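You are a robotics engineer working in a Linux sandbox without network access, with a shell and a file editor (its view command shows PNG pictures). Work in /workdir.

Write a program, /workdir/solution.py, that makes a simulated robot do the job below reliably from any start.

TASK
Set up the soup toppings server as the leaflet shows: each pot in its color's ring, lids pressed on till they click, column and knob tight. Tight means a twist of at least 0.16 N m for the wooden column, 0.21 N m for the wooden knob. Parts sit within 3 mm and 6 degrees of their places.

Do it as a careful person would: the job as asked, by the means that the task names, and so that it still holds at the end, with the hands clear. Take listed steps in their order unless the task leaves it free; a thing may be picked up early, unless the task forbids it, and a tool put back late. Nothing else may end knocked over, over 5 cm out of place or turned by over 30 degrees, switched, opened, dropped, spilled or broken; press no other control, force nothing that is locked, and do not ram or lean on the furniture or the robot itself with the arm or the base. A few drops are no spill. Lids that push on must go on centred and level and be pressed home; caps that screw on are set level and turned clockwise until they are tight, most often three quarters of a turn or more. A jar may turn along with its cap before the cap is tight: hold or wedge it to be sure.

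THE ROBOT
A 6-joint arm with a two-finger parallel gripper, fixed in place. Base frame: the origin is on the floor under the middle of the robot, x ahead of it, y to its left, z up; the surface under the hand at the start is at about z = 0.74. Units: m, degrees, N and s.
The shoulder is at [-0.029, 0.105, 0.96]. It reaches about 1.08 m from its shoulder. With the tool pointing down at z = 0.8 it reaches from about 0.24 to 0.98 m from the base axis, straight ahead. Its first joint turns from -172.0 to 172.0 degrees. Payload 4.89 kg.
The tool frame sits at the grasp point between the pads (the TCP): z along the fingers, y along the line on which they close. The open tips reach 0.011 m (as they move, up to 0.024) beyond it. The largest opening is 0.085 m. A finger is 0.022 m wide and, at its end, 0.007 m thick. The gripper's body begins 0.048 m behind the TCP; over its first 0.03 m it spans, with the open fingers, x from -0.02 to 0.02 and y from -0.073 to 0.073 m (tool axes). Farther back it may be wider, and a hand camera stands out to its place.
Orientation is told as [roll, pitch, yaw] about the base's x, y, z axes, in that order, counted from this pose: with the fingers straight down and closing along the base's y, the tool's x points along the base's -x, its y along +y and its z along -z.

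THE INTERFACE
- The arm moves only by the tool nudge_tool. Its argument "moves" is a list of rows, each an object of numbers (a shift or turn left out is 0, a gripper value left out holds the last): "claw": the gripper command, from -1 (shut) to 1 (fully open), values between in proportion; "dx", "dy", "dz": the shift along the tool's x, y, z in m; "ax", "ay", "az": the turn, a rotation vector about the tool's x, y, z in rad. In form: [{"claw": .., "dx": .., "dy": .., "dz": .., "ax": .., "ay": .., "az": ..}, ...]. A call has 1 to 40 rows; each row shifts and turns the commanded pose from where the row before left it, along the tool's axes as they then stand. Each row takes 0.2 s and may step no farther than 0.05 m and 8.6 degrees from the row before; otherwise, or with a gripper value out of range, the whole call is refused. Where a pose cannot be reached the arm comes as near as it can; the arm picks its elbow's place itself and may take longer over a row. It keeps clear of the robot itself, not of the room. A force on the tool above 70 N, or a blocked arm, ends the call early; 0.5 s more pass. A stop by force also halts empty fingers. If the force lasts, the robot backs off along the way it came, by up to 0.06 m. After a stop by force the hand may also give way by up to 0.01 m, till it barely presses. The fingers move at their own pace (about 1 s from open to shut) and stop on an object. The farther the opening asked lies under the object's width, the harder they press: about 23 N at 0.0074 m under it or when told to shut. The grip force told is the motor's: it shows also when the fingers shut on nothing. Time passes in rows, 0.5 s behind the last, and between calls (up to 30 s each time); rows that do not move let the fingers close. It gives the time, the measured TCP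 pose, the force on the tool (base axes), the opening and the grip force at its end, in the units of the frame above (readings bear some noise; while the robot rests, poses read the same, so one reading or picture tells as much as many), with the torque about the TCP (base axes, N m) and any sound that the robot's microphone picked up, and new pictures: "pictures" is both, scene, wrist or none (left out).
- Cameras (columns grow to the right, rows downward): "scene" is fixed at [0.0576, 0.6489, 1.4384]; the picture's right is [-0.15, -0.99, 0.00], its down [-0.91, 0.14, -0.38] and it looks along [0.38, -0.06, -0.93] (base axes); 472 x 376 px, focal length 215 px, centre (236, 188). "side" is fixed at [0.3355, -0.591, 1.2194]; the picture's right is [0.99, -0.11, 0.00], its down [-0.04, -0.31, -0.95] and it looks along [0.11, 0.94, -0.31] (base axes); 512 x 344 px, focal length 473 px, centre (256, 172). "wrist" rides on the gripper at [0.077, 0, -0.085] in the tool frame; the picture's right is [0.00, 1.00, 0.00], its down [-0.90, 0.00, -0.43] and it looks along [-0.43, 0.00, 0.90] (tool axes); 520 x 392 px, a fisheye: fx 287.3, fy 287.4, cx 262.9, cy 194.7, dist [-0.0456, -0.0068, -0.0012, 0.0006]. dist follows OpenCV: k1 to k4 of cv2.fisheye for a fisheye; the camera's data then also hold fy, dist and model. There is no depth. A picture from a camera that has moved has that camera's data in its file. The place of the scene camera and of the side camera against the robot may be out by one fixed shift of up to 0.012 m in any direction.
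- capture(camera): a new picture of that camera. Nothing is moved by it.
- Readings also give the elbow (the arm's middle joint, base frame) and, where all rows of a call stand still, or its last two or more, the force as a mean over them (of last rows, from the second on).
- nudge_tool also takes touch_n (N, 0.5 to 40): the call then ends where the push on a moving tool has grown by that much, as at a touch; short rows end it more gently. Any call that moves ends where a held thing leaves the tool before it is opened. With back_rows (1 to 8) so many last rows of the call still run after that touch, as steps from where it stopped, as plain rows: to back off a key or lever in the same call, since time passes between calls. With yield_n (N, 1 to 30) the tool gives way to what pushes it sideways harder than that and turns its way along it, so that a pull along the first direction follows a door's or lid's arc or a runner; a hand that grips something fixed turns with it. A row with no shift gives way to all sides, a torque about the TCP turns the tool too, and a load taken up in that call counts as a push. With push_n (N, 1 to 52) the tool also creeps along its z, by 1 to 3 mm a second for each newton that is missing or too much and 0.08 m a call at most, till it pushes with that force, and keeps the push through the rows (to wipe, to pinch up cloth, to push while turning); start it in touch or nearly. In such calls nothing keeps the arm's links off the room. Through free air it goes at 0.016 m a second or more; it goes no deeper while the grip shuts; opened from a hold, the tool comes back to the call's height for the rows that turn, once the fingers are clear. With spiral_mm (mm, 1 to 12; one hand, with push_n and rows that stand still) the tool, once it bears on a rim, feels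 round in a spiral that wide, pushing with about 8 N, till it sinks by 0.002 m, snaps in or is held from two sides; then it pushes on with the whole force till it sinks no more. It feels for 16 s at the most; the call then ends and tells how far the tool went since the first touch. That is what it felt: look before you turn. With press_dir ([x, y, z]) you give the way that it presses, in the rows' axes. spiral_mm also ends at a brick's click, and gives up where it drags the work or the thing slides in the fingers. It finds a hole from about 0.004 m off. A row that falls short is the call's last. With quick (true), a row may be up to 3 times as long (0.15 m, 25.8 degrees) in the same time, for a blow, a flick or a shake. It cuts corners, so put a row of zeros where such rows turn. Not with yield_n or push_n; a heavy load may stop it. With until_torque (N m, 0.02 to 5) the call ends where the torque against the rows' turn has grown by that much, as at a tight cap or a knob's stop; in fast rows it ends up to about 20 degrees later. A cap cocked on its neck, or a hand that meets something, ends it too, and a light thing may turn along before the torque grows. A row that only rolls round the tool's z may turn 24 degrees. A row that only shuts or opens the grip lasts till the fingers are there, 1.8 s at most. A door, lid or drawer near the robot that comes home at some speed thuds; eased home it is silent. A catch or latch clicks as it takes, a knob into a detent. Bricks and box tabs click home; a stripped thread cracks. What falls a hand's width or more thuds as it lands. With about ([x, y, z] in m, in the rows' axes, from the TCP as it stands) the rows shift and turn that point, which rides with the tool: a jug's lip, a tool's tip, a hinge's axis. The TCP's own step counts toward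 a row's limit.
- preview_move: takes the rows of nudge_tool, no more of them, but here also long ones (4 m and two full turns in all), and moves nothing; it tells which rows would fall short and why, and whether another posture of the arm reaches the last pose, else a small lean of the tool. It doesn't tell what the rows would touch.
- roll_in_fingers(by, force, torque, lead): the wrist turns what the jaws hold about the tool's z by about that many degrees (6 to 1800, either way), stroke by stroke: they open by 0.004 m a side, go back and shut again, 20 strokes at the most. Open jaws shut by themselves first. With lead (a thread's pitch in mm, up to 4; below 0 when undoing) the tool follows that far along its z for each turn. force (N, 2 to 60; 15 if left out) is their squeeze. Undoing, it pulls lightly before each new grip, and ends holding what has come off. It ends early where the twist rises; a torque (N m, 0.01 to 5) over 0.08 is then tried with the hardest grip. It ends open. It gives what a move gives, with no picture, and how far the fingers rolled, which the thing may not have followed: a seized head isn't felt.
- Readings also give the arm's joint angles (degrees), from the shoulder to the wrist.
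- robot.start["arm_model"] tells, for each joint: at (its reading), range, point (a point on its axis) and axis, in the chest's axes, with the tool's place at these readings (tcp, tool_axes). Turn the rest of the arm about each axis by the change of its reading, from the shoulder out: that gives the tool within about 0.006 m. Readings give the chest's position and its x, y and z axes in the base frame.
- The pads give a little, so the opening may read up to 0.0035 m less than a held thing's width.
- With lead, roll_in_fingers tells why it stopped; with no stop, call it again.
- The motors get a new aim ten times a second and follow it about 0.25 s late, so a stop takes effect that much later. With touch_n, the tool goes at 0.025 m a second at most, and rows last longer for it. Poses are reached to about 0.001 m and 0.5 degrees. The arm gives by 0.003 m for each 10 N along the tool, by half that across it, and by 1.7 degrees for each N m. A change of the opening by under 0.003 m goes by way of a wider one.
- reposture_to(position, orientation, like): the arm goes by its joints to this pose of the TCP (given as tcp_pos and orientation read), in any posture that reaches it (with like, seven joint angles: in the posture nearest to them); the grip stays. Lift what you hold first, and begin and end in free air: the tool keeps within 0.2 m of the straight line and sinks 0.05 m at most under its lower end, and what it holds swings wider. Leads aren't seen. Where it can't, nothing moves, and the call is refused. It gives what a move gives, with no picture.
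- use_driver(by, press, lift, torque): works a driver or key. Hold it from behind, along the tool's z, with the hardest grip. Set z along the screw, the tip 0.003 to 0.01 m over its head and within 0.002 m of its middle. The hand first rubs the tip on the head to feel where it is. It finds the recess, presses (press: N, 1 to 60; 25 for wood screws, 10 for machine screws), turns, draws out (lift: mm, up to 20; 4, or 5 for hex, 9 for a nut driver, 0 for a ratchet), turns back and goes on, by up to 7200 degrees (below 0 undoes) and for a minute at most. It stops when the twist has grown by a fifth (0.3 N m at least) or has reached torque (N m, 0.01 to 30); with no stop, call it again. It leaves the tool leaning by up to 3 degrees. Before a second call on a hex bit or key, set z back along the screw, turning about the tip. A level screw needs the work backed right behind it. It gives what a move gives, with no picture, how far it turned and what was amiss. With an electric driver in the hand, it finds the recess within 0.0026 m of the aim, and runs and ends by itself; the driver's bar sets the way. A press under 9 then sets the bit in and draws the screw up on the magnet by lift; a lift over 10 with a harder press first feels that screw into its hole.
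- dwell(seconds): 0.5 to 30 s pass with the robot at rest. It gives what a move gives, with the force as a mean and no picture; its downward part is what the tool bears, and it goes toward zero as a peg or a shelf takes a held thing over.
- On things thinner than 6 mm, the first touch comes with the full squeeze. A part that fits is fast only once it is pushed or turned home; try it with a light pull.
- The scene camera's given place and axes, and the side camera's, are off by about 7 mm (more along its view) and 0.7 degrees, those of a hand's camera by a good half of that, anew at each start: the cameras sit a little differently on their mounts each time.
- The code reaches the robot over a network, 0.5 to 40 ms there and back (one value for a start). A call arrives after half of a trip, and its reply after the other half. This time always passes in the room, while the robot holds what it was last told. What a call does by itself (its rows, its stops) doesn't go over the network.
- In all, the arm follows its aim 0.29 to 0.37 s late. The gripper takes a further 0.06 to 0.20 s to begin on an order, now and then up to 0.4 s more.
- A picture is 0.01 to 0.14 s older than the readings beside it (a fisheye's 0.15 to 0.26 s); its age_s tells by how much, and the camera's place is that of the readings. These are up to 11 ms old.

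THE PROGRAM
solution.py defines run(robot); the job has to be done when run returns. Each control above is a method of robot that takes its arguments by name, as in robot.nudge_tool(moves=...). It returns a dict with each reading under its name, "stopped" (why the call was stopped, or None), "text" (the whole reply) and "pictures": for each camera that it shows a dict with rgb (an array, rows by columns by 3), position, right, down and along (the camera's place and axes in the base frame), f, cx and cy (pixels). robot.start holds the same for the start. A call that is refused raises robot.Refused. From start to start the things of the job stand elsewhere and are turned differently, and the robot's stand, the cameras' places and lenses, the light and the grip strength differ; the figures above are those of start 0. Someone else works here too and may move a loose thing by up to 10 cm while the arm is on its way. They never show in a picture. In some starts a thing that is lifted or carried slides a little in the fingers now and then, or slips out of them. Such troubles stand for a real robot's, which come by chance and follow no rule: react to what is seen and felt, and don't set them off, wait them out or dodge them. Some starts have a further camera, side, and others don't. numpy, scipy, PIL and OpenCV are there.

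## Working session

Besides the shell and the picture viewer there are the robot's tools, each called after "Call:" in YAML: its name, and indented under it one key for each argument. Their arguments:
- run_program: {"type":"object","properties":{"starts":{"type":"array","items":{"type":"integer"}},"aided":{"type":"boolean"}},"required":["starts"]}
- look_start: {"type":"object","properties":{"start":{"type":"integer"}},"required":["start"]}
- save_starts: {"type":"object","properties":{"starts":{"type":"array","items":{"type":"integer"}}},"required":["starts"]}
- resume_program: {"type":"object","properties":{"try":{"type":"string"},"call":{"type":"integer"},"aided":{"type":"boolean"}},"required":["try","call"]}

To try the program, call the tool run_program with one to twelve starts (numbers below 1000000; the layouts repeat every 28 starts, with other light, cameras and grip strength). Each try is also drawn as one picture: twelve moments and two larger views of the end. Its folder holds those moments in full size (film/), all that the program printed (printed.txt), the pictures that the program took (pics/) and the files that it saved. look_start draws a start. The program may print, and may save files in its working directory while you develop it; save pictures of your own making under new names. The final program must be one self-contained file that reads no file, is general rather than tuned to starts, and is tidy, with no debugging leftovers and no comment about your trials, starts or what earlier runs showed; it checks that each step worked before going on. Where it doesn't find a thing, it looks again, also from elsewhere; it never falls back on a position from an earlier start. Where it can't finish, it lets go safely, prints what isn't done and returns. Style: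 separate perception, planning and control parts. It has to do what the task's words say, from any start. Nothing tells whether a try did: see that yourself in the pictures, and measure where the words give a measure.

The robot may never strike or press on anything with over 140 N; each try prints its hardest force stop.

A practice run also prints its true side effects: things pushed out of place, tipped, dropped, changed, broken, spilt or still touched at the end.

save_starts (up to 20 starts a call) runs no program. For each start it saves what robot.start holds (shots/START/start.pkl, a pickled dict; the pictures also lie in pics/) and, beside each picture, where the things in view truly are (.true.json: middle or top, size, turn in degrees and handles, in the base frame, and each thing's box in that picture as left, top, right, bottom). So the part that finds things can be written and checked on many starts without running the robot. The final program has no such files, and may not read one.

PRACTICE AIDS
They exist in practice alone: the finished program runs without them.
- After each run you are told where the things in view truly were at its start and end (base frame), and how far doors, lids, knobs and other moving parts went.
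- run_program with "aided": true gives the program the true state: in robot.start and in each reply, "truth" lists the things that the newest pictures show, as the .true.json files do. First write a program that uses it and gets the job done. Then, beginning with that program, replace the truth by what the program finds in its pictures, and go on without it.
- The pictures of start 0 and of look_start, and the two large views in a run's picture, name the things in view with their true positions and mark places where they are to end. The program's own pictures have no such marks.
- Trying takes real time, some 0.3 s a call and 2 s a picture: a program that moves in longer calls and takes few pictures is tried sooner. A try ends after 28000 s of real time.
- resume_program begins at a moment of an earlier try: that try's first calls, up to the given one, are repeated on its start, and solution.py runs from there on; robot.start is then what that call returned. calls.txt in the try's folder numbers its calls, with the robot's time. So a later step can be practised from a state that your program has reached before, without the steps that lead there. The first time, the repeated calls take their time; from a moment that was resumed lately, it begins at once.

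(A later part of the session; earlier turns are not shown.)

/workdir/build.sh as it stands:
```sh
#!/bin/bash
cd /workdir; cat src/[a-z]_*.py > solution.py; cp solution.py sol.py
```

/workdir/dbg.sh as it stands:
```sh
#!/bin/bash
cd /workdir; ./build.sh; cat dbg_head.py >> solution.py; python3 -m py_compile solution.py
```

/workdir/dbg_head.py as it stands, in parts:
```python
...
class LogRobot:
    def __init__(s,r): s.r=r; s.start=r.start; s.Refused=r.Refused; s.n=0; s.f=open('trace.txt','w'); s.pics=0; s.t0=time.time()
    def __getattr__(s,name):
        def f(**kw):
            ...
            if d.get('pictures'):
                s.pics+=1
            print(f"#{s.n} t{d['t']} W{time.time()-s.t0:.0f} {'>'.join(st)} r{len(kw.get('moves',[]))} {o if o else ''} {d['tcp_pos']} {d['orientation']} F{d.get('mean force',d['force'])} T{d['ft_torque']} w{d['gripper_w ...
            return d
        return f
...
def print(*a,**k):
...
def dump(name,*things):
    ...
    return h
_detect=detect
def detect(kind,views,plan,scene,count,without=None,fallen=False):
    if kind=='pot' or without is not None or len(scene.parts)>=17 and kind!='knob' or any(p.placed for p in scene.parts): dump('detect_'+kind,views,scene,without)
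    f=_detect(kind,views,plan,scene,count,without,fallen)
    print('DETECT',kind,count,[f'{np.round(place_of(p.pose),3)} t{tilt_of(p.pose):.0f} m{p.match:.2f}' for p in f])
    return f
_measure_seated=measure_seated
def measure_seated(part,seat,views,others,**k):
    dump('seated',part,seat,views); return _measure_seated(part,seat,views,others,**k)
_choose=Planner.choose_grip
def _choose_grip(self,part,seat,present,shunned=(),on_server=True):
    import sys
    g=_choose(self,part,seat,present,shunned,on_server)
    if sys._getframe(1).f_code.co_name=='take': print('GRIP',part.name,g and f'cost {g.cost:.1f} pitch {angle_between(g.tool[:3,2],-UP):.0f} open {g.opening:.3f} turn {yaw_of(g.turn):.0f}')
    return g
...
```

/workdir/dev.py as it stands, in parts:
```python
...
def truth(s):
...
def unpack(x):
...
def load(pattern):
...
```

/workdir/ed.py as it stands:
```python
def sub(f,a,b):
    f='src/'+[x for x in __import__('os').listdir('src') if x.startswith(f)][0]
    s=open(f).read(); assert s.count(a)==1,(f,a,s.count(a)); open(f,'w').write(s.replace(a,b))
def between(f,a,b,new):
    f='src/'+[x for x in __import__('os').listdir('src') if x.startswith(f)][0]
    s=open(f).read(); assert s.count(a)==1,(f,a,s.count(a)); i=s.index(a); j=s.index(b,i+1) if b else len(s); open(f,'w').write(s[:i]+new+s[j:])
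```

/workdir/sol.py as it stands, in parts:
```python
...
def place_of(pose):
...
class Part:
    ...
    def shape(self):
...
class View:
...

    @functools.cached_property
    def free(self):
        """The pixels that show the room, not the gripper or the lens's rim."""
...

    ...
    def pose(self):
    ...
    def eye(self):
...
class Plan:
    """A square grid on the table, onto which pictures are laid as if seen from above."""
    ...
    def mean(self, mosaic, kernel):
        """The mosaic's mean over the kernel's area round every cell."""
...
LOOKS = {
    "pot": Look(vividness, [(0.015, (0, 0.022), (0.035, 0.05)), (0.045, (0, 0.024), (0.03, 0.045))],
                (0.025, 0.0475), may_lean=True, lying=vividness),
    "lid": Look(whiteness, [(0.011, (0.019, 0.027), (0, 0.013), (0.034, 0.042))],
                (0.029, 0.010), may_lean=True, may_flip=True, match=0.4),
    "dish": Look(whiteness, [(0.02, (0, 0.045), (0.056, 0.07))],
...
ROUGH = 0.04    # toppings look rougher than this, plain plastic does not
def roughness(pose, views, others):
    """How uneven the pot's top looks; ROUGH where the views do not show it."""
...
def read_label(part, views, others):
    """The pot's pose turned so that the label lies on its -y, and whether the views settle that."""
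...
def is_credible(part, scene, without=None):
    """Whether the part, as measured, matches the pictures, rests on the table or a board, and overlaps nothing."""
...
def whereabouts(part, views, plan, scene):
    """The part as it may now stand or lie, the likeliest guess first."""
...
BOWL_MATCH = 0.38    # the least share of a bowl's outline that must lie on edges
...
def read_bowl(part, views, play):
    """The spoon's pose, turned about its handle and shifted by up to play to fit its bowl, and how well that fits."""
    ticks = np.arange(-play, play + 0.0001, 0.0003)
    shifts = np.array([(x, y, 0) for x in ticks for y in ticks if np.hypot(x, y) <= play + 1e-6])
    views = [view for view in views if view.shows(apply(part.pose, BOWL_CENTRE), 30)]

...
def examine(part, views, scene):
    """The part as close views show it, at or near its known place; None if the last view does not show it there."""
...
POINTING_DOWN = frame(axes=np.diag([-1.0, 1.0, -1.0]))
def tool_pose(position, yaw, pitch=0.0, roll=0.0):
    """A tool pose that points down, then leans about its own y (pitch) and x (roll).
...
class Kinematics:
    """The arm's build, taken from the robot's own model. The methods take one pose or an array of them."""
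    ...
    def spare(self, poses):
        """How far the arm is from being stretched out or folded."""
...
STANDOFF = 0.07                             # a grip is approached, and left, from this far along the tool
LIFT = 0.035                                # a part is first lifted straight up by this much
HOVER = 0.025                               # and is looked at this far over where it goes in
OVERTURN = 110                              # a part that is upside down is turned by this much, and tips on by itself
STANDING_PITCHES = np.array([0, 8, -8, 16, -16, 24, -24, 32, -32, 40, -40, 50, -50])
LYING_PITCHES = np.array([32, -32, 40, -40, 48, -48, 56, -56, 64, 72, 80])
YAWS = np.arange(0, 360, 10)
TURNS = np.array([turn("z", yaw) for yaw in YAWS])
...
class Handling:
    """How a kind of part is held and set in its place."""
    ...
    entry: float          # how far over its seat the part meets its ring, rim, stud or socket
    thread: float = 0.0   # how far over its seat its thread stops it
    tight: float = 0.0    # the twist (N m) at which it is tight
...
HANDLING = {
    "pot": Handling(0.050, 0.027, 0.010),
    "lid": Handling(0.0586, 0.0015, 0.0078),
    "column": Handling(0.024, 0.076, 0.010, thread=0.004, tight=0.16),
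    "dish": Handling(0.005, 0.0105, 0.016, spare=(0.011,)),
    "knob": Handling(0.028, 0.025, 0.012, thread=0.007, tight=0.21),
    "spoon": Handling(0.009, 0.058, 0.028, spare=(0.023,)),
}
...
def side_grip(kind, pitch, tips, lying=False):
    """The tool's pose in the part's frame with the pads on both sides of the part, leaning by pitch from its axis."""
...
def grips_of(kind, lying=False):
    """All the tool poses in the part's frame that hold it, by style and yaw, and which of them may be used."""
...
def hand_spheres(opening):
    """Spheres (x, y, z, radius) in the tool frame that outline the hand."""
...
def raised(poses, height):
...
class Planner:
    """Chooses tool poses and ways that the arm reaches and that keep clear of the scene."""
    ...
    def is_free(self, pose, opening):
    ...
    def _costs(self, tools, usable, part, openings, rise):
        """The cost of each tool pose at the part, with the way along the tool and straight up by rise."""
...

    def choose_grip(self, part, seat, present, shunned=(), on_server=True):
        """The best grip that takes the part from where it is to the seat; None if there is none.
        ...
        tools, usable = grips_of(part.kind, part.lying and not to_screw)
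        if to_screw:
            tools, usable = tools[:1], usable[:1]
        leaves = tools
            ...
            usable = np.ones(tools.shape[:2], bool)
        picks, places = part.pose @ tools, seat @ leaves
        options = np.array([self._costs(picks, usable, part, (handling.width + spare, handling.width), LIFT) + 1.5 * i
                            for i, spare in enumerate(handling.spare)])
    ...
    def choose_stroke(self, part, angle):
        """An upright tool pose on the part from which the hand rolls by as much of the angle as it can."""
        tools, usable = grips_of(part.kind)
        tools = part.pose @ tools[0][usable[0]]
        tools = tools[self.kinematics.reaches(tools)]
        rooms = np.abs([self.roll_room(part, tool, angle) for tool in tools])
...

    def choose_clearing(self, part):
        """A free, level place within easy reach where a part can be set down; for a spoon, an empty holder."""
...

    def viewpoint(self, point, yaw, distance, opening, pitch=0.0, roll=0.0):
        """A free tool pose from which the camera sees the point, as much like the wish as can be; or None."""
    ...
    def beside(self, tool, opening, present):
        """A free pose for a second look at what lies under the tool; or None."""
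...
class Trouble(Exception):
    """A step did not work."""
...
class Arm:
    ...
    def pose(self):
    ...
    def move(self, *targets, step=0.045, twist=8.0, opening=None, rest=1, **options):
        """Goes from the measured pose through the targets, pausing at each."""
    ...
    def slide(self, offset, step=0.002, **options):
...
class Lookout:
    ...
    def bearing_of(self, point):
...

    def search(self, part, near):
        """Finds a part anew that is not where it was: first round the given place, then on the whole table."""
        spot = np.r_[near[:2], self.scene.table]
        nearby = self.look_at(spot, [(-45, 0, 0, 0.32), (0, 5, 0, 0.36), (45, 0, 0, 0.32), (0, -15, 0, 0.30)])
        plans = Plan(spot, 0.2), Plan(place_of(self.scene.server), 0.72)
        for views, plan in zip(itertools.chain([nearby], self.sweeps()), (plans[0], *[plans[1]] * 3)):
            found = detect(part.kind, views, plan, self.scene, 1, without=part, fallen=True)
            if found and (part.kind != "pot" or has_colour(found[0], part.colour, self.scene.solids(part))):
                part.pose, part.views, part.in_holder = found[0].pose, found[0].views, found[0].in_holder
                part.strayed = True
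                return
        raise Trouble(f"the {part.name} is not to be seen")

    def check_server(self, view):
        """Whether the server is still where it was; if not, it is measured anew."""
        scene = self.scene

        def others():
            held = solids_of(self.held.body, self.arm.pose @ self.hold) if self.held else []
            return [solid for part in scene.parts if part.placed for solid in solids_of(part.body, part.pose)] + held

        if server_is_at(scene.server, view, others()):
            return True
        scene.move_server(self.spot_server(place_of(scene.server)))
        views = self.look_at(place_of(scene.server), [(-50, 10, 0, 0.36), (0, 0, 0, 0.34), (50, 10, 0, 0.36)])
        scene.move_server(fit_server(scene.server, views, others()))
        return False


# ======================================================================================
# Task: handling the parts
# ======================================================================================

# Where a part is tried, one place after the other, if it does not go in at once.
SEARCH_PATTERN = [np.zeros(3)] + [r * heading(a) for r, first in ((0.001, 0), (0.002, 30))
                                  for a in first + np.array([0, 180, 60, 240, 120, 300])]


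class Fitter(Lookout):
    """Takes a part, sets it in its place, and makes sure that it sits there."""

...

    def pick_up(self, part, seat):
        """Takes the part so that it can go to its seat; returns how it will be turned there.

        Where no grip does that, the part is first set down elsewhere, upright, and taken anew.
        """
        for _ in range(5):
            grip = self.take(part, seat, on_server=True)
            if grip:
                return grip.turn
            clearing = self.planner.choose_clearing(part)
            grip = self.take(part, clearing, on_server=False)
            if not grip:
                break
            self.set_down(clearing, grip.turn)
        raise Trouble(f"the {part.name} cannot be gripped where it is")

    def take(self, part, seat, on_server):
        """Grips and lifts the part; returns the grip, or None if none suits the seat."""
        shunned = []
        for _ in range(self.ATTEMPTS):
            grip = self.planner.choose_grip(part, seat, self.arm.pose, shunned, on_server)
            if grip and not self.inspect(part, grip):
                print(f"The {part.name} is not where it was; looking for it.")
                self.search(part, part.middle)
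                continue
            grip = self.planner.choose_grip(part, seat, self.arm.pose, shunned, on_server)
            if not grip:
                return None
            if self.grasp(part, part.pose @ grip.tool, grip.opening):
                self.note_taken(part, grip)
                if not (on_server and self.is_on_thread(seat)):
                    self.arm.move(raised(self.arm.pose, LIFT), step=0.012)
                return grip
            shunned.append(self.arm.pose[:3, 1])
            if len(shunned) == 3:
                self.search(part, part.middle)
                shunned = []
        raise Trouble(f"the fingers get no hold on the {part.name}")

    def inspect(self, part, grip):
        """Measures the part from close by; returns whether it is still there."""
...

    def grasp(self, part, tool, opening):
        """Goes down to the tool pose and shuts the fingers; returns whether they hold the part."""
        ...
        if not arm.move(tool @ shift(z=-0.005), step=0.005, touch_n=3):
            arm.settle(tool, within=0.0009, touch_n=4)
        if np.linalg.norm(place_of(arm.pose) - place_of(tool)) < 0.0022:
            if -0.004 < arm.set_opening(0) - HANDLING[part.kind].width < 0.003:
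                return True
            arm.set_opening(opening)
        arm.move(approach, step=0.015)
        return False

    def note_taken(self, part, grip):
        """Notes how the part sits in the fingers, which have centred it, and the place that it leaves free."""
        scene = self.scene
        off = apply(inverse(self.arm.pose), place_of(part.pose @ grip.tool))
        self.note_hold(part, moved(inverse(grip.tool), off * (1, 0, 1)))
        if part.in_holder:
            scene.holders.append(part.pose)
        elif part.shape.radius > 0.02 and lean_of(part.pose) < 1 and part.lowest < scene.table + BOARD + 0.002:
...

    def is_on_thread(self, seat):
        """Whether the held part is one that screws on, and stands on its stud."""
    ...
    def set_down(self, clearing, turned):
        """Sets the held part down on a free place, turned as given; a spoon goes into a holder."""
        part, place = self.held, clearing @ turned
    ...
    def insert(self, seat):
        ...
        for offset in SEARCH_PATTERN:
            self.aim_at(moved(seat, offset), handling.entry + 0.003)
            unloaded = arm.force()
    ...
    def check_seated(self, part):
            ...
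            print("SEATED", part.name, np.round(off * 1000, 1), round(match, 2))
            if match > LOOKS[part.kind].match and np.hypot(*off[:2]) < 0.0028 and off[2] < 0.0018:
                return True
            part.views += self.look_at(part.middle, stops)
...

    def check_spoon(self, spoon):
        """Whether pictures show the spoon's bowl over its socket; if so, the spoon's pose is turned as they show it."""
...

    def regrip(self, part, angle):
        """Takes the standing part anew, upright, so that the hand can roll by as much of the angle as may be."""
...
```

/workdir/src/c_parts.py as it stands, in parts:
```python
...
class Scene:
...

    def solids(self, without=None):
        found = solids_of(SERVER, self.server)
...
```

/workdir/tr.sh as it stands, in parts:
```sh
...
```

View /workdir/v/v1.png

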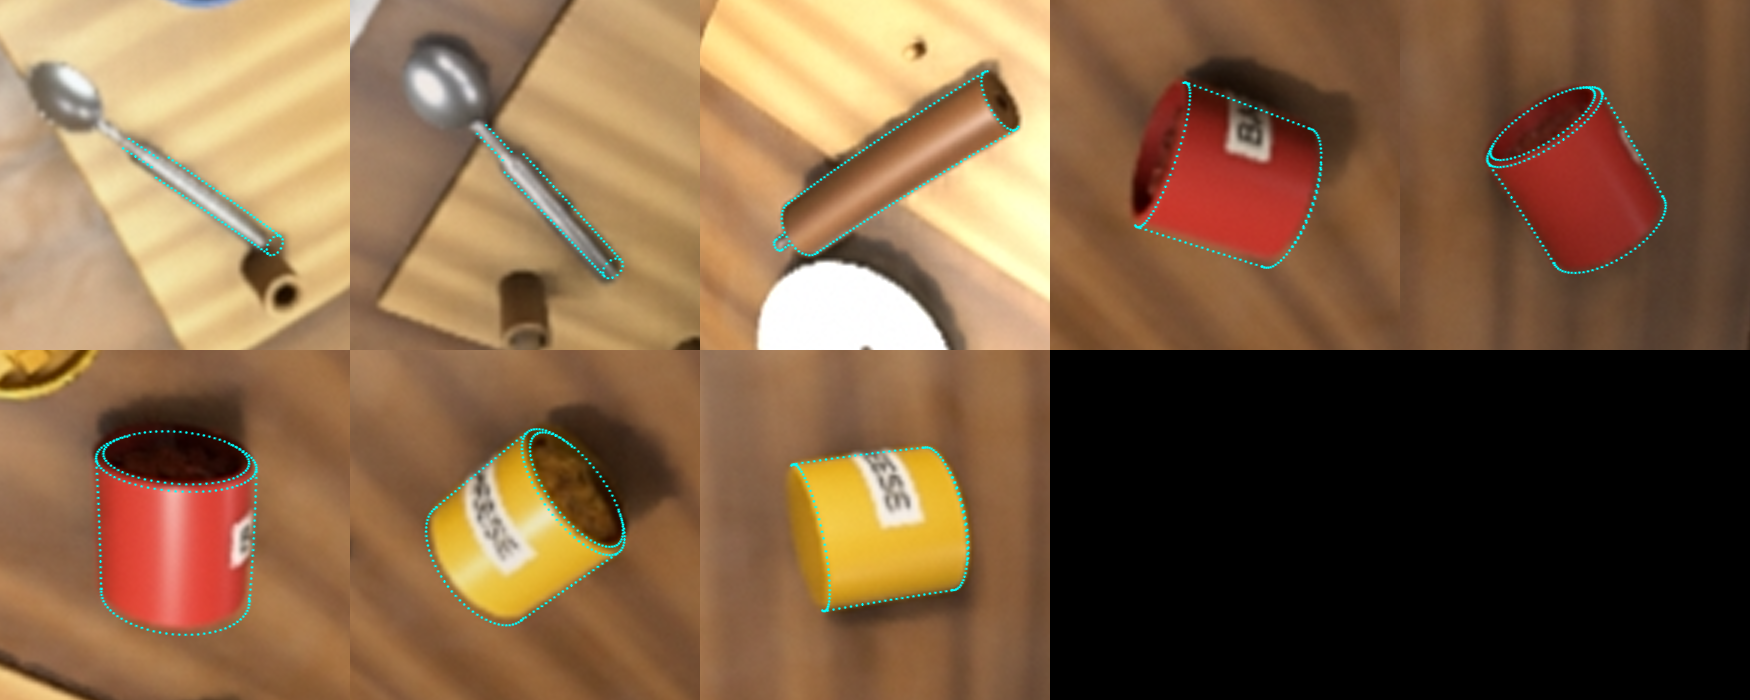

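```bash
cd /workdir; ./tr.sh 017_start23 462 484 170; cat > t_v8.py <<'E'
from t_v1 import *
import sol
R={}
for f in sorted(glob.glob('runs/017_start*/d*_examine.pkl'))+sorted(glob.glob('runs/018_start4/d*_examine.pkl')):
    raw=pickle.load(open(f,'rb'))
    if raw[0][1]['kind']!='pot': continue
    part,views,scene=unpack(raw)
    if part.lying:
        print(f,[[round(roughness(p,[v],[]),3) for v in views+part.views] for p in (part.pose,part.pose@part.shape.overturned)])
    else:
        R.setdefault(part.colour,[]).append([roughness(part.pose,[v],[]) for v in (views[-1],part.views[0] if part.views else views[0],part.views[-1] if part.views else views[0])])
for k,v in R.items(): print(k,np.percentile(v,[0,10,50],axis=0).round(3).T.tolist())
vs,sc,wo=load('runs/018_start4/d0232_detect_pot.pkl')
for f in ('0232','0212','0063','0083','0103'):
    vs,sc,wo=load(f'runs/018_start4/d{f}_detect_pot.pkl')
    part=[p for p in sc.parts if p.kind=='pot' and p.colour==wo.colour][0]
    g=whereabouts(part,vs,Plan(part.middle,0.2) if len(vs)<=4 else Plan(place_of(sc.server),0.72),sc)[0]
    print(f,[[round(roughness(p,[v],[]),3) for v in g.views] for p in (g.pose,g.pose@g.shape.overturned)])
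E
python3 - < t_v8.py 2>&1 | sed 's/np.float[0-9]*//g; s/array//g; s/, dtype=float32//g' | grep -v LYING | cut -c1-260
```

```text
#462 set_in>insert>force seconds=0.8 [0.3281,0.4511,0.8645] [-0.8,2.8,-153.6] F[-1.8,12.17,-3.03] T[-0.1,-0.12,0.06] w0.0239 
#463 set_in>insert>slide [0.3281,0.4511,0.8645] [-0.8,2.8,-153.6] F[-2.8,8.4,-2.7] T[0.01,-0.08,0.03] w0.0239 
#464 insert>sink>slide touch_n=3.0 [0.3281,0.4512,0.8645] [-0.8,2.8,-153.6] F[-1.0,3.2,0.9] T[-0.01,-0.1,-0.04] w0.0239 row 3: touch 
#465 set_in>insert>force seconds=0.8 [0.3281,0.4511,0.8644] [-0.8,2.8,-153.6] F[-2.43,6.8,-0.09] T[-0.25,-0.2,0.05] w0.0239 
#466 set_in>insert>slide [0.3281,0.4511,0.8645] [-0.7,2.8,-153.6] F[-1.9,4.1,-2.3] T[0.01,-0.1,0.02] w0.0239 
#467 insert>sink>slide touch_n=3.0 [0.328,0.4511,0.8645] [-0.7,2.8,-153.7] F[1.4,3.2,1.2] T[-0.09,-0.07,0.01] w0.0239 row 3: touch 
#468 set_in>insert>force seconds=0.8 [0.3281,0.4511,0.8644] [-0.8,2.8,-153.6] F[-1.01,6.66,-0.07] T[-0.17,-0.12,0.01] w0.0239 
#469 set_in>insert>slide [0.328,0.4511,0.8645] [-0.8,2.8,-153.7] F[1.0,4.0,-1.6] T[-0.05,-0.1,-0.03] w0.0239 
#470 insert>sink>slide touch_n=3.0 [0.3281,0.4511,0.8645] [-0.7,2.8,-153.7] F[-0.1,1.3,1.3] T[-0.09,-0.09,0.01] w0.0239 row 3: touch 
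#471 set_in>insert>force seconds=0.8 [0.3281,0.4511,0.8645] [-0.7,2.8,-153.7] F[0.24,0.83,-0.07] T[-0.09,-0.09,-0.03] w0.0239 
#472 set_in>insert>slide [0.3281,0.4511,0.8645] [-0.7,2.8,-153.7] F[-0.1,-0.1,-0.3] T[-0.09,-0.08,0.03] w0.0239 
#473 insert>sink>slide touch_n=3.0 [0.3281,0.4511,0.8645] [-0.7,2.8,-153.7] F[0.4,0.7,0.0] T[-0.13,-0.1,0.02] w0.0239 row 3: touch 
#474 set_in>insert>force seconds=0.8 [0.3281,0.4511,0.8645] [-0.7,2.8,-153.7] F[0.18,2.85,0.02] T[-0.12,-0.08,-0.02] w0.0239 
#475 set_in>insert>slide [0.3279,0.4512,0.8645] [-0.7,2.8,-153.7] F[3.2,1.0,-0.1] T[-0.11,-0.09,0.03] w0.0239 
#476 insert>sink>slide touch_n=3.0 [0.3281,0.4511,0.8645] [-0.7,2.8,-153.7] F[-0.2,0.4,0.0] T[-0.13,-0.11,0.02] w0.0239 row 3: touch 
#477 set_in>insert>force seconds=0.8 [0.3281,0.4511,0.8645] [-0.7,2.8,-153.7] F[0.21,0.62,-0.01] T[-0.12,-0.08,0.0] w0.0239 
#478 set_in>insert>slide [0.3281,0.4511,0.8645] [-0.7,2.8,-153.7] F[0.4,0.3,-0.1] T[-0.11,-0.1,-0.01] w0.0239 
#479 insert>sink>slide touch_n=3.0 [0.3281,0.4511,0.8645] [-0.7,2.8,-153.7] F[0.3,1.0,-0.4] T[-0.12,-0.07,0.0] w0.0239 row 3: touch 
#480 install>set_in [0.3274,0.4507,0.8829] [-0.8,2.5,-153.7] F[-2.2,-0.2,-16.0] T[-0.09,0.03,-0.03] w0.0239 
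#481 look_from>travel [0.3285,0.4521,0.9041] [0.1,3.2,-152.6] F[0.9,-3.6,-6.4] T[-0.07,0.01,-0.01] w0.0052 
 >> The column slipped out of the fingers; looking for it.
#482 look_from>travel [0.3086,0.4469,0.9553] [0.0,0.0,14.4] F[-0.2,0.2,-0.1] T[-0.03,0.02,-0.04] w0.0851 
#483 look_at>look_from>view [0.3086,0.4469,0.9552] [0.0,0.0,14.4] F[-0.25,-0.14,-0.27] T[0.04,0.01,0.0] w0.0851 PIC 
#484 look_from>travel [0.3244,0.4451,0.9993] [0.3,5.3,59.2] F[0.0,0.0,0.5] T[0.01,0.03,0.01] w0.0851 
runs/018_start4/d0087_examine.pkl [[(0.306), (0.357), 0.04, 0.04, (0.081)], [0.04, 0.04, 0.04, 0.04, 0.04]]
runs/018_start4/d0107_examine.pkl [[0.04, 0.04, 0.04, 0.04, 0.04, 0.04], [0.04, 0.04, (0.095), 0.04, 0.04, 0.04]]
red [[0.208, 0.215, 0.264], [0.04, 0.075, 0.12], [0.028, 0.035, 0.054]]
green [[0.161, 0.166, 0.223], [0.038, 0.04, 0.049], [0.024, 0.03, 0.053]]
blue [[0.015, 0.09, 0.145], [0.04, 0.044, 0.079], [0.024, 0.027, 0.044]]
purple [[0.239, 0.28, 0.362], [0.04, 0.088, 0.111], [0.035, 0.04, 0.053]]
orange [[0.211, 0.216, 0.237], [0.04, 0.042, 0.079], [0.013, 0.023, 0.039]]
yellow [[0.025, 0.116, 0.155], [0.04, 0.043, 0.074], [0.016, 0.023, 0.04]]
0232 [[0.04, 0.04, 0.04, 0.04], [0.04, 0.04, (0.006), 0.04]]
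0212 [[(0.105), 0.04, (0.117), 0.04], [0.04, 0.04, 0.04, 0.04]]
0063 [[0.04, 0.04, 0.04, 0.04], [0.04, 0.04, 0.04, 0.04]]
0083 [[0.04, (0.095), (0.09)], [0.04, 0.04, 0.04]]
0103 [[(0.094), 0.04, 0.04, 0.04], [0.04, 0.04, 0.04, 0.04]]
```

```bash
cd /workdir; python3 - <<'E'
from ed import *
between('h_','@functools.cache\ndef grips_of','@functools.cache\ndef hand_spheres','''def grip_table(takes, leaves):
    """Each style of grip at every yaw: the tool's poses in the part's frame and in the frame of its next place."""
    return TURNS @ np.array(takes)[:, None], TURNS @ np.array(leaves)[:, None]


@functools.cache
def standing_grips(kind, lying=False):
    """Grips that take the part as it stands or lies, and stand it upright."""
    handling = HANDLING[kind]
    if kind == "dish":
        wall = shift(0, -0.038, handling.tips) @ POINTING_DOWN @ turn("x", -38)
        styles = [wall @ turn("z", flip) @ shift(z=-fingertip_reach(handling.width)) for flip in (0, 180)]
    else:
        styles = [side_grip(kind, pitch, handling.tips, lying) for pitch in (LYING_PITCHES if lying else PITCHES)]
    return grip_table(styles, styles)


@functools.cache
def overturning_grips(kind):
    """Grips that take an upside-down part low at its side, and set it on its edge past its tipping point
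    or, if it is not flat, on its side."""
    shape, takes, leaves = SHAPES[kind], [], []
    tips = max(shape.height - HANDLING[kind].tips - 0.012, 0.0015)
    overturn = 110 if shape.height < shape.radius else 90
    for pitch in (54, 60, 66, 72):
        take, leave = shape.overturned @ side_grip(kind, pitch, tips), tool_pose((0, 0, 0), 0, pitch - overturn)
        hull = apply(leave @ inverse(take), shape.hull)
        takes.append(take)
        leaves.append(moved(leave, (shape.radius, 0, 0) - hull[np.argmin(hull[:, 2])]))
    return grip_table(takes, leaves)


@functools.cache
def laying_grips(kind):
    """Grips that take a long, lying part from above anywhere along its shaft, and lay it down again."""
    shape = SHAPES[kind]
    takes = [side_grip(kind, 90, tips, lying=True) for tips in np.arange(0.014, shape.outline[2, 1], 0.012)]
    laid = shift(z=HANDLING[kind].width / 2) @ lying_stance(shape, 0) @ turn("z", 180)
    return grip_table(takes, laid @ takes)


def grips_for(part, purpose):
    """The grips with which to "seat" the part on the server, or to "stand" or "lay" it on a clearing; or None."""
    if part.upside_down:
        return overturning_grips(part.kind) if purpose == "stand" and part.kind != "dish" else None
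    if purpose == "lay":
        return laying_grips(part.kind) if part.lying and not part.shape.stubby else None
    if purpose == "seat" and HANDLING[part.kind].tight:
        return None if part.lying else [poses[:1] for poses in standing_grips(part.kind)]
    return standing_grips(part.kind, part.lying)


''')
sub('h_','OVERTURN = 110                              # a part that is upside down is turned by this much, and tips on by itself\n','')
sub('h_','STANDING_PITCHES = np','PITCHES = np')
between('h_','    def choose_grip(','        picks, places = part.pose @ tools','''    def choose_grip(self, part, seat, present, shunned=(), purpose="seat"):
        """The best grip that takes the part from where it is to the seat; None if there is none.

        shunned are the directions in which the fingers have failed to close on it.
        """
        handling, grips, on_server = HANDLING[part.kind], grips_for(part, purpose), purpose == "seat"
        if grips is None:
            return None
        tools, leaves = grips
        usable = np.ones(tools.shape[:2], bool)
        if part.kind == "spoon":
            # Steep fingers must have the bowl flat between them.
            usable = (np.abs(tools[..., 2, 2]) < 0.87) | (YAWS % 180 == 0)
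''')
sub('h_','        if to_screw:\n            place +=','        if on_server and handling.tight:\n            place +=')
sub('h_','''        tools, usable = grips_of(part.kind)
        tools = part.pose @ tools[0][usable[0]]
''','''        tools = part.pose @ standing_grips(part.kind)[0][0]
''')
between('h_','    def choose_clearing(','    def viewpoint(','''    def choose_clearing(self, part, purpose="stand"):
        """A free, level place within easy reach where a part can be set down; a spoon stands in an empty holder."""
        def room(pose):
            return min(flat_distance(place_of(pose), place_of(where)) - shape.radius
                       for shape, where in self.scene.solids(part) if where is not pose)

        def merit(pose):
            return min(room(pose), 0.12) - 0.3 * abs(flat_distance(place_of(pose), self.kinematics.origin) - 0.58)

        places = self.scene.holders if (part.kind, purpose) == ("spoon", "stand") else self.scene.clearings
        size = part.shape.height / 2 if purpose == "lay" else part.shape.radius
        return max((pose for pose in places if room(pose) > size + 0.004), key=merit,
                   default=shift(*part.middle[:2], part.lowest))

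''')
between('k_','    def search(','    def check_server(','''    def search(self, part, near):
        """Finds a part anew that is not where it was: first round the given place, then on the whole table."""
        spot = np.r_[near[:2], self.scene.table]
        nearby = self.look_at(spot, [(-45, 0, 0, 0.34), (0, 5, 0, 0.38), (45, 0, 0, 0.34), (0, -15, 0, 0.32)])
        for views in itertools.chain([nearby], self.sweeps()):
            plan = Plan(spot, 0.28) if views is nearby else Plan(place_of(self.scene.server), 0.72)
            for guess in whereabouts(part, views, plan, self.scene)[:3]:
                part.pose, part.views, part.in_holder, part.strayed = guess.pose, guess.views, guess.in_holder, True
                if self.confirm(part, self.close_views(part)) and is_credible(part, self.scene, part):
                    return
        raise Trouble(f"the {part.name} is not to be seen")

    def close_views(self, part):
        """Views of the part from close by; of one that lies, from both ends."""
        if not part.lying:
            return self.look_at(part.middle, [(-45, -5, 0, 0.2), (30, -5, 0, 0.2)])
        along = wrap(bearing(part.pose[:3, 2]) - self.bearing_of(part.middle), 180)
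        yaws = sorted((wrap(along + aside) for aside in (-40, 40, 180)), key=abs, reverse=True)
        return self.look_at(part.middle, [(yaw, -15, 0, 0.19) for yaw in yaws])

    def confirm(self, part, views):
        """Whether close views show the part about where it is thought to be; if so, it is measured in them."""
        seen = examine(part, views, self.scene) if views else None
        if seen is None:
            return False
        part.pose, part.views, part.match = seen.pose, seen.views, seen.match
        if part.kind == "pot" and not part.lying:
            part.pose, _ = read_label(part, part.views, self.scene.solids(part))
        if part.kind != "spoon":
            return True
        pose, match = read_bowl(part, views, play=0.004 if part.lying else 0.0009)
        print("INBOWL", round(match, 2), np.round((place_of(pose) - place_of(part.pose)) * 1000, 1))
        twist = yaw_of(inverse(part.pose) @ pose)
        part.pose = part.pose @ turn("z", round(twist, -1) if part.lying else twist)
        return match > BOWL_MATCH or (part.in_holder and self.check_spoon(part))

    def check_spoon(self, spoon):
        """Whether pictures show the bowl where the spoon stands; if so, its pose is turned as they show it."""
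        edgeways = wrap(yaw_of(spoon.pose) - self.bearing_of(spoon.middle), 180)
        for stops in ([(edgeways, 17), (edgeways, -8)], [(-45, -5), (30, -5)], [(-15, -15), (70, 5)]):
            views = self.look_at(apply(spoon.pose, BOWL_CENTRE), [(yaw, pitch, 0, 0.17) for yaw, pitch in stops])
            pose, spoon.match = read_bowl(spoon, views, play=0.0027)
            print("BOWL", round(wrap(yaw_of(pose) - yaw_of(self.scene.server))), round(spoon.match, 2), np.round((place_of(pose) - place_of(spoon.pose)) * 1000, 1))
            if spoon.match > BOWL_MATCH:
                spoon.pose = frame(place_of(spoon.pose), pose[:3, :3])
                return True
        spoon.match = 0.0
        return False

''')
between('m_','    def check_spoon(','    def regrip(','')
between('m_','    def pick_up(','    def grasp(','''    def pick_up(self, part, seat):
        """Takes the part so that it can go to its seat; returns how it will be turned there.

        Where no grip does that, the part is first stood, or else laid, on a clearing and taken anew.
        """
        for _ in range(5):
            grip = self.take(part, seat, "seat")
            if grip:
                return grip.turn
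            for purpose in ("stand", "lay"):
                clearing = self.planner.choose_clearing(part, purpose)
                grip = self.take(part, clearing, purpose)
                if grip:
                    self.set_down(clearing, grip.turn)
                    break
            else:
                break
        raise Trouble(f"the {part.name} cannot be gripped where it is")

    def take(self, part, seat, purpose):
        """Grips and lifts the part; returns the grip, or None if none suits the seat."""
        shunned = []
        for _ in range(self.ATTEMPTS):
            grip = self.planner.choose_grip(part, seat, self.arm.pose, shunned, purpose)
            if grip and not self.inspect(part, grip):
                print(f"The {part.name} is not where it was; looking for it.")
                self.search(part, part.middle)
                continue
            grip = self.planner.choose_grip(part, seat, self.arm.pose, shunned, purpose)
            if not grip:
                return None
            if self.grasp(part, part.pose @ grip.tool, grip.opening):
                self.note_taken(part, grip)
                if not (purpose == "seat" and self.is_on_thread(seat)):
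                    self.arm.move(raised(self.arm.pose, LIFT), step=0.012)
                return grip
            shunned.append(self.arm.pose[:3, 1])
            if len(shunned) == 3:
                self.search(part, part.middle)
                shunned = []
        raise Trouble(f"the fingers get no hold on the {part.name}")

    def inspect(self, part, grip):
        """Measures the part from close by, on the way to the grip; returns whether it is still there."""
        if part.kind == "spoon" and not (part.in_holder or part.lying):
            return self.check_spoon(part)
        approach = part.pose @ grip.tool @ shift(z=-STANDOFF)
        if part.kind == "spoon" or part.lying or angle_between(approach[:3, 2], -UP) > 52:
            views = self.close_views(part)
        else:
            poses = self.planner.beside(approach, grip.opening, self.arm.pose), approach
            wide = max(grip.opening, 0.06)
            views = [self.look_from(pose, wide if self.planner.is_free(pose, wide) else grip.opening)
                     for pose in poses if pose is not None]
        if self.confirm(part, views):
            return True
        if part.in_holder:
            self.scene.holders.append(part.pose)
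            part.in_holder = False
        return False

''')
E
grep -n "in_holder\|holders" src/*.py | cut -c1-170; ./tr.sh 016_start17 78 100 170
```

```text
src/c_parts.py:53:    in_holder: bool = False
src/c_parts.py:67:        return body_of(self.shape) + (body_of(HOLDER) if self.in_holder else [])
src/c_parts.py:92:    holders: list = dataclasses.field(default_factory=list)      # where spoons have been taken from
src/c_parts.py:116:        return found + [(HOLDER, pose) for pose in self.holders]
src/e_find.py:453:        part = Part(kind, pose, in_holder=kind == "spoon" and not lying, strayed=without is not None)
src/h_planner.py:258:        places = self.scene.holders if (part.kind, purpose) == ("spoon", "stand") else self.scene.clearings
src/k_lookout.py:124:                part.pose, part.views, part.in_holder, part.strayed = guess.pose, guess.views, guess.in_holder, True
src/k_lookout.py:151:        return match > BOWL_MATCH or (part.in_holder and self.check_spoon(part))
src/m_task.py:36:        last, holders = place_of(self.arm.pose @ self.hold), self.scene.holders
src/m_task.py:45:        if part.kind == "spoon" and holders and flat_distance(last, place_of(holders[-1])) < 0.03:
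src/m_task.py:46:            part.pose, part.in_holder = holders.pop(), True
src/m_task.py:95:        if part.kind == "spoon" and not (part.in_holder or part.lying):
src/m_task.py:107:        if part.in_holder:
src/m_task.py:108:            self.scene.holders.append(part.pose)
src/m_task.py:109:            part.in_holder = False
src/m_task.py:130:        if part.in_holder:
src/m_task.py:131:            scene.holders.append(part.pose)
src/m_task.py:134:        part.in_holder = part.placed = False
src/m_task.py:168:            self.scene.holders = [pose for pose in self.scene.holders if pose is not clearing]
src/m_task.py:169:            part.in_holder = True
#78 set_in>let_go>set_opening [0.2833,0.5678,0.844] [0.0,-0.3,135.3] F[-0.09,0.18,-0.05] T[0.01,-0.02,0.03] w0.0154 
#79 let_go>withdraw [0.2829,0.5677,0.9131] [0.0,-0.3,135.3] F[1.2,0.1,-1.0] T[-0.02,-0.02,-0.02] w0.0154 
#80 install>check_seated>view [0.283,0.5678,0.9131] [0.0,-0.3,135.3] F[-0.09,0.23,0.08] T[0.0,0.01,-0.01] w0.0154 PIC 
 >> SEATED spoon [-0.9 1.6 -0. ] 1.2 0.42
 >> GRIP spoon cost 3.0 pitch 24 open 0.032 turn 0
#81 look_from>travel [0.2824,0.5683,0.9287] [0.1,-0.3,135.3] F[-0.4,0.1,-0.3] T[-0.03,0.01,0.01] w0.0596 
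#82 look_from>travel [0.13,0.8277,0.9278] [0.0,24.3,-179.9] F[0.1,0.3,-0.6] T[0.01,-0.01,0.02] w0.0596 
#83 inspect>look_from>view [0.1301,0.8277,0.9279] [-0.1,24.2,-180.0] F[-0.12,0.12,-0.02] T[-0.01,0.0,-0.01] w0.0596 PIC 
#84 look_from>travel [0.1461,0.899,0.8936] [0.4,23.9,-179.8] F[-0.3,0.4,0.4] T[-0.01,-0.02,0.02] w0.0596 
#85 inspect>look_from>view [0.1458,0.8989,0.894] [0.3,24.0,-179.8] F[-0.24,0.24,-0.01] T[-0.06,0.04,0.01] w0.0596 PIC 
 >> EXAMINE spoon [0.1834 0.8986 0.748 ] NONE
 >> The spoon is not where it was; looking for it.
#86 look_from>travel [0.1222,0.853,0.9461] [0.2,-14.9,36.7] F[-0.1,-0.9,0.7] T[-0.04,0.06,-0.05] w0.0852 
#87 look_at>look_from>view [0.1221,0.853,0.9461] [0.2,-14.9,36.8] F[-0.06,-0.18,0.06] T[0.03,0.03,0.01] w0.0852 PIC 
#88 look_from>travel [0.1734,0.8232,0.9892] [0.0,-10.2,82.2] F[0.1,-0.8,-0.7] T[0.01,0.0,0.04] w0.0852 
#89 look_at>look_from>view [0.1734,0.8232,0.9893] [0.0,-10.2,82.2] F[0.14,-0.06,0.14] T[-0.01,-0.03,-0.02] w0.0852 PIC 
#90 look_from>travel [0.2293,0.839,0.947] [0.3,-14.8,127.4] F[-0.5,-0.4,0.7] T[-0.02,0.0,-0.03] w0.0852 
#91 look_at>look_from>view [0.2291,0.839,0.947] [0.3,-14.8,127.4] F[-0.09,0.12,-0.08] T[0.0,0.01,0.04] w0.0852 PIC 
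#92 look_from>travel [0.174,0.835,0.9306] [0.1,-15.2,82.0] F[0.3,-0.5,-0.1] T[-0.01,-0.01,0.0] w0.0852 
#93 look_at>look_from>view [0.1742,0.835,0.9305] [0.1,-15.2,82.0] F[-0.05,-0.21,-0.02] T[-0.01,0.01,0.01] w0.0852 PIC 
 >> DETECT spoon 1 ['[0.184 0.899 0.747] t0 m0.46']
 >> GRIP spoon cost 3.2 pitch 24 open 0.032 turn 0
#94 look_from>travel [0.1279,0.8281,0.9277] [-0.1,-24.2,0.3] F[-0.4,-0.2,0.6] T[-0.01,-0.01,0.04] w0.0603 
#95 inspect>look_from>view [0.128,0.8281,0.9277] [-0.1,-24.2,0.3] F[-0.16,-0.15,-0.36] T[-0.03,0.0,0.05] w0.0603 PIC 
#96 look_from>travel [0.1472,0.9001,0.8927] [-0.1,-24.2,-0.2] F[1.0,0.6,1.0] T[0.01,0.02,-0.04] w0.0603 
#97 inspect>look_from>view [0.147,0.9002,0.8929] [-0.1,-24.2,-0.2] F[0.06,-0.11,-0.15] T[0.0,-0.05,-0.02] w0.0603 PIC 
 >> EXAMINE spoon [0.1835 0.8985 0.747 ] [ 0.2 -0.3 1. ] t0 m0.57
 >> GRIP spoon cost 0.6 pitch 8 open 0.032 turn 0
#98 grasp>travel [0.1923,0.8867,0.8977] [0.0,8.1,-45.0] F[-0.5,-0.3,-0.8] T[0.01,0.0,-0.01] w0.0325 
#99 take>grasp touch_n=3 [0.1873,0.8965,0.8345] [0.0,8.0,-45.0] F[-0.8,-0.3,-0.7] T[-0.01,0.02,-0.01] w0.0325 
#100 grasp>settle touch_n=4 [0.1857,0.8957,0.8297] [0.0,8.0,-45.0] F[-1.0,-0.3,-0.8] T[-0.01,0.0,-0.01] w0.0325 
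```

```bash
cd /workdir; python3 - <<'E'
from ed import *
sub('k_','''        return match > BOWL_MATCH or (part.in_holder and self.check_spoon(part))
''','''        if match > BOWL_MATCH or (part.in_holder and self.check_spoon(part)):
            return True
        self.scene.vacate(part)
        return False
''')
sub('c_','''    def solids(self, without=None):''','''    def vacate(self, part):
        """Notes that the part is gone from its place, which is now free."""
        if part.in_holder:
            self.holders.append(part.pose)
        elif part.shape.radius > 0.02 and lean_of(part.pose) < 1 and part.lowest < self.table + BOARD + 0.002:
            self.clearings.append(shift(*part.pose[:2, 3], part.lowest))
        part.in_holder, part.placed, part.views = False, False, []

    def solids(self, without=None):''')
sub('m_','''        if self.confirm(part, views):
            return True
        if part.in_holder:
            self.scene.holders.append(part.pose)
            part.in_holder = False
        return False
''','''        return self.confirm(part, views)
''')
between('m_','    def note_taken(','    def is_on_thread','''    def note_taken(self, part, grip):
        """Notes how the part sits in the fingers, which have centred it."""
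        off = apply(inverse(self.arm.pose), place_of(part.pose @ grip.tool))
        self.note_hold(part, moved(inverse(grip.tool), off * (1, 0, 1)))
        self.scene.vacate(part)

''')
sub('m_','''            arm.settle(tool, within=0.0009, touch_n=4)
        if np.linalg.norm(place_of(arm.pose) - place_of(tool)) < 0.0022:
            if''','''            arm.settle(tool, within=0.0009, touch_n=4)
        if np.linalg.norm(place_of(arm.pose) - place_of(tool)) < (0.004 if part.lying else 0.0022):
            # A lying spoon is so thin that the fingertips must go right down to what it lies on.
            if part.lying and part.kind == "spoon" and arm.slide(-0.004 * UP, step=0.001, touch_n=2):
                arm.slide(0.001 * UP)
            if''')
sub('m_','''        """Sets the held part down on a free place, turned as given; a spoon goes into a holder."""''','''        """Sets the held part down on a free place, turned as given; an upright spoon goes into a holder."""''')
sub('m_','''        if part.kind == "spoon":
            if not self.insert(place):''','''        if part.kind == "spoon" and tilt_of(place) < 45:
            if not self.insert(place):''')
sub('m_','''            self.aim_at(moved(seat, offset), handling.entry + 0.003)''','''            self.aim_at(moved(seat, handling.play * offset), handling.entry + 0.003)''')
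sub('m_','''# Where a part is tried, one place after the other, if it does not go in at once.
SEARCH_PATTERN = [np.zeros(3)] + [r * heading(a) for r, first in ((0.001, 0), (0.002, 30))''','''# Where a part is tried, one place after the other, if it does not go in at once; in units of its play.
SEARCH_PATTERN = [np.zeros(3)] + [r * heading(a) for r, first in ((1, 0), (2, 30))''')
sub('h_','''    thread: float = 0.0 ''','''    play: float = 0.001   # how far off the middle it still goes in
    thread: float = 0.0 ''')
sub('h_','Handling(0.009, 0.058, 0.028, spare','Handling(0.009, 0.058, 0.028, play=0.0022, spare')
sub('m_','''            if match > LOOKS[part.kind].match and np.hypot(*off[:2]) < 0.0028 and off[2] < 0.0018:
                return True''','''            upright = part.kind != "pot" or not part.strayed or roughness(pose, part.views[:1], []) >= ROUGH
            if upright and match > LOOKS[part.kind].match and np.hypot(*off[:2]) < 0.0028 and off[2] < 0.0018:
                return True''')
E
python3 - <<'E'
s=open('dbg_head.py').read()
a=s.index('_detect=detect'); b=s.index('_measure_seated=')
s=s[:a]+'''_detect=detect
def detect(kind,views,plan,scene,count):
    if kind=='pot' or len(scene.parts)>=17 and kind!='knob' or any(p.placed for p in scene.parts): dump('detect_'+kind,views,scene,None)
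    f=_detect(kind,views,plan,scene,count)
    print('DETECT',kind,count,[f'{np.round(place_of(p.pose),3)} t{tilt_of(p.pose):.0f} m{p.match:.2f}' for p in f])
    return f
_whereabouts=whereabouts
def whereabouts(part,views,plan,scene):
    dump('where_'+part.kind,views,scene,[p is part for p in scene.parts].index(True),plan.xy.mean((0,1)),ROBOT.truth)
    f=_whereabouts(part,views,plan,scene)
    print('WHERE',part.name,[f'{np.round(p.middle,3)} t{tilt_of(p.pose):.0f} m{p.match:.2f}' for p in f])
    return f
'''+s[b:]
s=s.replace("shunned=(),on_server=True","shunned=(),purpose='seat'").replace("shunned,on_server","shunned,purpose").replace("print('GRIP',part.name,","print('GRIP',part.name,purpose,")
s=s.replace("s.pics=0;","s.pics=0; s.truth={};").replace("                s.pics+=1\n","                s.pics+=1\n                for t in (d.get('truth') or {}).get('things',[]) if isinstance(d.get('truth'),dict) else d.get('truth') or []: s.truth[t['name']]=t\n")
open('dbg_head.py','w').write(s)
E
./build.sh; python3 -c "
import json;d=json.load(open('shots/2/pics/000_scene.true.json'));print(d.keys());[print(t) for t in d['things'][:16:3]]"; cat > t_v9.py <<'E'
from t_v1 import *
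import time
st=pickle.load(open('shots/0/start.pkl','rb')); kin=Kinematics(st)
for f in ['018_start10/d0056_detect_spoon','018_start12/d0058_detect_spoon','018_start14/d0109_detect_column','018_start4/d0063_detect_pot','018_start4/d0103_detect_pot','018_start4/d0212_detect_pot','017_start17/d0265_detect_lid']:
    vs,sc,wo=load(f'runs/{f}.pkl')
    part=min([p for p in sc.parts if p.kind==wo.kind and p.colour==wo.colour],key=lambda p:np.abs(p.pose-wo.pose).sum())
    gs=whereabouts(part,vs,Plan(part.middle,0.28),sc)
    if part.kind=='spoon':
        for g in gs:
            p,m=read_bowl(g,g.views,0.004); print('bowl',round(m,2),np.round((place_of(p)-place_of(g.pose))*1000,1),yaw_of(inverse(g.pose)@p).__round__())
    part.pose=gs[0].pose; part.in_holder=False
    if not sc.clearings: sc.clearings=[shift(0.3,0.35,0.74)]
    pl=Planner(kin,sc); seat=sc.server@dict(spoon=SOCKET_PLACES[0],column=np.eye(4),pot=RING_PLACES[1],lid=shift(z=.04)@RING_PLACES[1])[part.kind]
    for purpose in ('seat','stand','lay'):
        t0=time.time(); s=seat if purpose=='seat' else pl.choose_clearing(part,purpose)
        g=pl.choose_grip(part,s,vs[0].tool,(),purpose)
        print(f,purpose,g and f'cost {g.cost:.1f} pitch {angle_between(g.tool[:3,2],-UP):.0f} picklean {angle_between((part.pose@g.tool)[:3,2],-UP):.0f} open {g.opening:.3f} turn {yaw_of(g.turn):.0f} tilt {tilt_of(g.turn):.0f}',f'{time.time()-t0:.1f}s')
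E
python3 - < t_v9.py | grep -v LYING
```

```text
dict_keys(['time_s', 'things'])
{'name': 'marble server', 'centre': [0.509, 0.487, 0.765], 'size': [0.226, 0.226, 0.05], 'yaw': -144.0, 'tilt': 0, 'foot_top_z': [0.74, 0.79], 'box': [257, 151, 313, 197]}
{'name': 'bacon pot', 'centre': [0.26, 0.711, 0.772], 'size': [0.05, 0.05, 0.048], 'yaw': -72.0, 'tilt': 0, 'foot_top_z': [0.748, 0.796], 'box': [198, 189, 214, 207]}
{'name': 'onion pot', 'centre': [0.297, 0.58, 0.772], 'size': [0.05, 0.05, 0.048], 'yaw': 19.0, 'tilt': 0, 'foot_top_z': [0.748, 0.796], 'box': [236, 194, 251, 212]}
{'name': 'topping spoon', 'centre': [0.41, 0.672, 0.806], 'size': [0.023, 0.009, 0.115], 'yaw': -45.0, 'tilt': 0, 'foot_top_z': [0.748, 0.863], 'box': [231, 156, 237, 172]}
{'name': 'pot lid', 'centre': [0.894, 0.379, 0.746], 'size': [0.059, 0.059, 0.012], 'yaw': 99.0, 'tilt': 0, 'foot_top_z': [0.74, 0.752], 'box': [319, 123, 331, 132]}
{'name': 'pot lid', 'centre': [0.638, -0.001, 0.746], 'size': [0.059, 0.059, 0.012], 'yaw': 106.0, 'tilt': 0, 'foot_top_z': [0.74, 0.751], 'box': [404, 186, 423, 200]}
bowl 0.34 [-1.9 -3.4  0. ] -10
bowl 0.25 [-3.4 -1.6  0. ] 20
bowl 0.52 [-3.1 -2.2  0. ] -10
018_start10/d0056_detect_spoon seat cost 12.1 pitch 40 picklean 45 open 0.032 turn -0 tilt 0 0.6s
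018_start10/d0056_detect_spoon stand cost 9.9 pitch 48 picklean 36 open 0.032 turn -160 tilt 0 0.5s
018_start10/d0056_detect_spoon lay cost 0.3 pitch 90 picklean 6 open 0.032 turn -110 tilt 90 0.2s
bowl 0.45 [ 0.8 -1.9  0. ] 130
bowl 0.13 [-0.7 -0.1  0. ] -74
bowl 0.08 [-3.4  2.   0. ] -24
018_start12/d0058_detect_spoon seat cost 9.9 pitch 40 picklean 47 open 0.032 turn 0 tilt 0 0.6s
018_start12/d0058_detect_spoon stand cost 10.1 pitch 48 picklean 39 open 0.032 turn 60 tilt 0 0.5s
018_start12/d0058_detect_spoon lay None 0.2s
018_start14/d0109_detect_column seat None 0.0s
018_start14/d0109_detect_column stand cost 23.8 pitch 72 picklean 35 open 0.038 turn 120 tilt 0 0.2s
018_start14/d0109_detect_column lay None 0.3s
018_start4/d0063_detect_pot seat cost 10.1 pitch 40 picklean 46 open 0.064 turn 0 tilt 0 0.5s
018_start4/d0063_detect_pot stand cost 9.5 pitch 40 picklean 46 open 0.064 turn 130 tilt 0 0.4s
018_start4/d0063_detect_pot lay None 0.0s
018_start4/d0103_detect_pot seat cost 21.8 pitch 72 picklean 20 open 0.064 turn 160 tilt 0 0.8s
018_start4/d0103_detect_pot stand cost 17.4 pitch 64 picklean 34 open 0.064 turn -80 tilt 0 0.6s
018_start4/d0103_detect_pot lay None 0.0s
018_start4/d0212_detect_pot seat cost 11.6 pitch 40 picklean 53 open 0.064 turn -0 tilt 0 0.7s
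018_start4/d0212_detect_pot stand cost 10.8 pitch 48 picklean 45 open 0.064 turn -160 tilt 0 0.6s
018_start4/d0212_detect_pot lay None 0.0s
017_start17/d0265_detect_lid seat None 0.0s
017_start17/d0265_detect_lid stand cost 15.8 pitch 120 picklean 60 open 0.073 turn 143 tilt 70 0.3s
017_start17/d0265_detect_lid lay None 0.0s
```

```bash
cd /workdir; python3 - <<'E'
from ed import *
sub('h_','''        options = np.array([self._costs(picks, usable,''','''        if part.lying:
            hand = hand_spheres(round(handling.width + handling.spare[-1], 3))
            usable &= (picks[..., 2, :3] @ hand[:, :3].T).min(axis=-1) + picks[..., 2, 3] > part.lowest
        options = np.array([self._costs(picks, usable,''')
sub('e_','''    ticks = np.arange(-play, play + 0.0001, 0.0003)
''','''    ticks = np.linspace(-play, play, 1 + 2 * min(round(play / 0.0003), 9))
''')
sub('k_','''play=0.004 if part.lying else 0.0009)''','''play=0.006 if part.lying else 0.0009)''')
sub('k_','''        twist = yaw_of(inverse(part.pose) @ pose)
        part.pose = part.pose @ turn("z", round(twist, -1) if part.lying else twist)
''','''        change = inverse(part.pose) @ pose
        part.pose = part.pose @ shift(z=change[2, 3]) @ turn("z", round(yaw_of(change), -1 if part.lying else 1))
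''')
E
./build.sh; cat > t_v10.py <<'E'
from t_v1 import *
st=pickle.load(open('shots/0/start.pkl','rb')); kin=Kinematics(st)
for f in ['018_start12/d0058_detect_spoon','018_start14/d0109_detect_column']:
    vs,sc,wo=load(f'runs/{f}.pkl')
    part=min([p for p in sc.parts if p.kind==wo.kind and p.colour==wo.colour],key=lambda p:np.abs(p.pose-wo.pose).sum())
    gs=whereabouts(part,vs,Plan(part.middle,0.28),sc)
    part.pose=gs[0].pose; part.in_holder=False
    pl=Planner(kin,sc); print(sc.table,part.lowest,[place_of(c) for c in sc.clearings],[ (p.kind,np.round(p.middle,3)) for p in sc.parts if flat_distance(p.middle,part.middle)<.14])
    tools,leaves=laying_grips(part.kind); picks=part.pose@tools; h=HANDLING[part.kind]
    c=pl._costs(picks,np.ones(tools.shape[:2],bool),part,(h.width+h.spare[-1],h.width),LIFT); print(c.min(1).round(1),c.argmin(1))
    cl=pl.choose_clearing(part,'lay'); print(place_of(cl))
    c=pl._costs(cl@leaves,np.ones(tools.shape[:2],bool),part,(h.release,h.width),LIFT); print(c.min(1).round(1),c.argmin(1))
    print(apply((cl@leaves)[0,0],hand_spheres(0.03)[:,:3])[:,2].min())
E
python3 - < t_v10.py | grep -v LYING
```

```text
0.7400448950306193 0.7414949200442488 [] [('pot', array([0.12 , 0.676, 0.772])), ('pot', array([0.165, 0.755, 0.772])), ('spoon', array([0.269, 0.742, 0.806])), ('spoon', array([0.253, 0.691, 0.749]))]
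[inf inf inf inf inf] [0 0 0 0 0]
[0.2535 0.6915 0.7415]
[0.  0.  0.  0.  1.1] [ 0  0 13  3 10]
0.7438544200442487
0.7401697397391614 0.7477333019676357 [array([0.0455, 0.7345, 0.7402]), array([0.8178, 0.2829, 0.7482])] [('dish', array([0.804, 0.431, 0.751])), ('column', array([0.762, 0.353, 0.76 ]))]
[inf inf inf inf inf inf inf inf] [0 0 0 0 0 0 0 0]
[0.0455 0.7345 0.7402]
[0. 0. 0. 0. 0. 0. 0. 0.] [0 0 0 0 0 0 0 0]
0.7448417397653674
```

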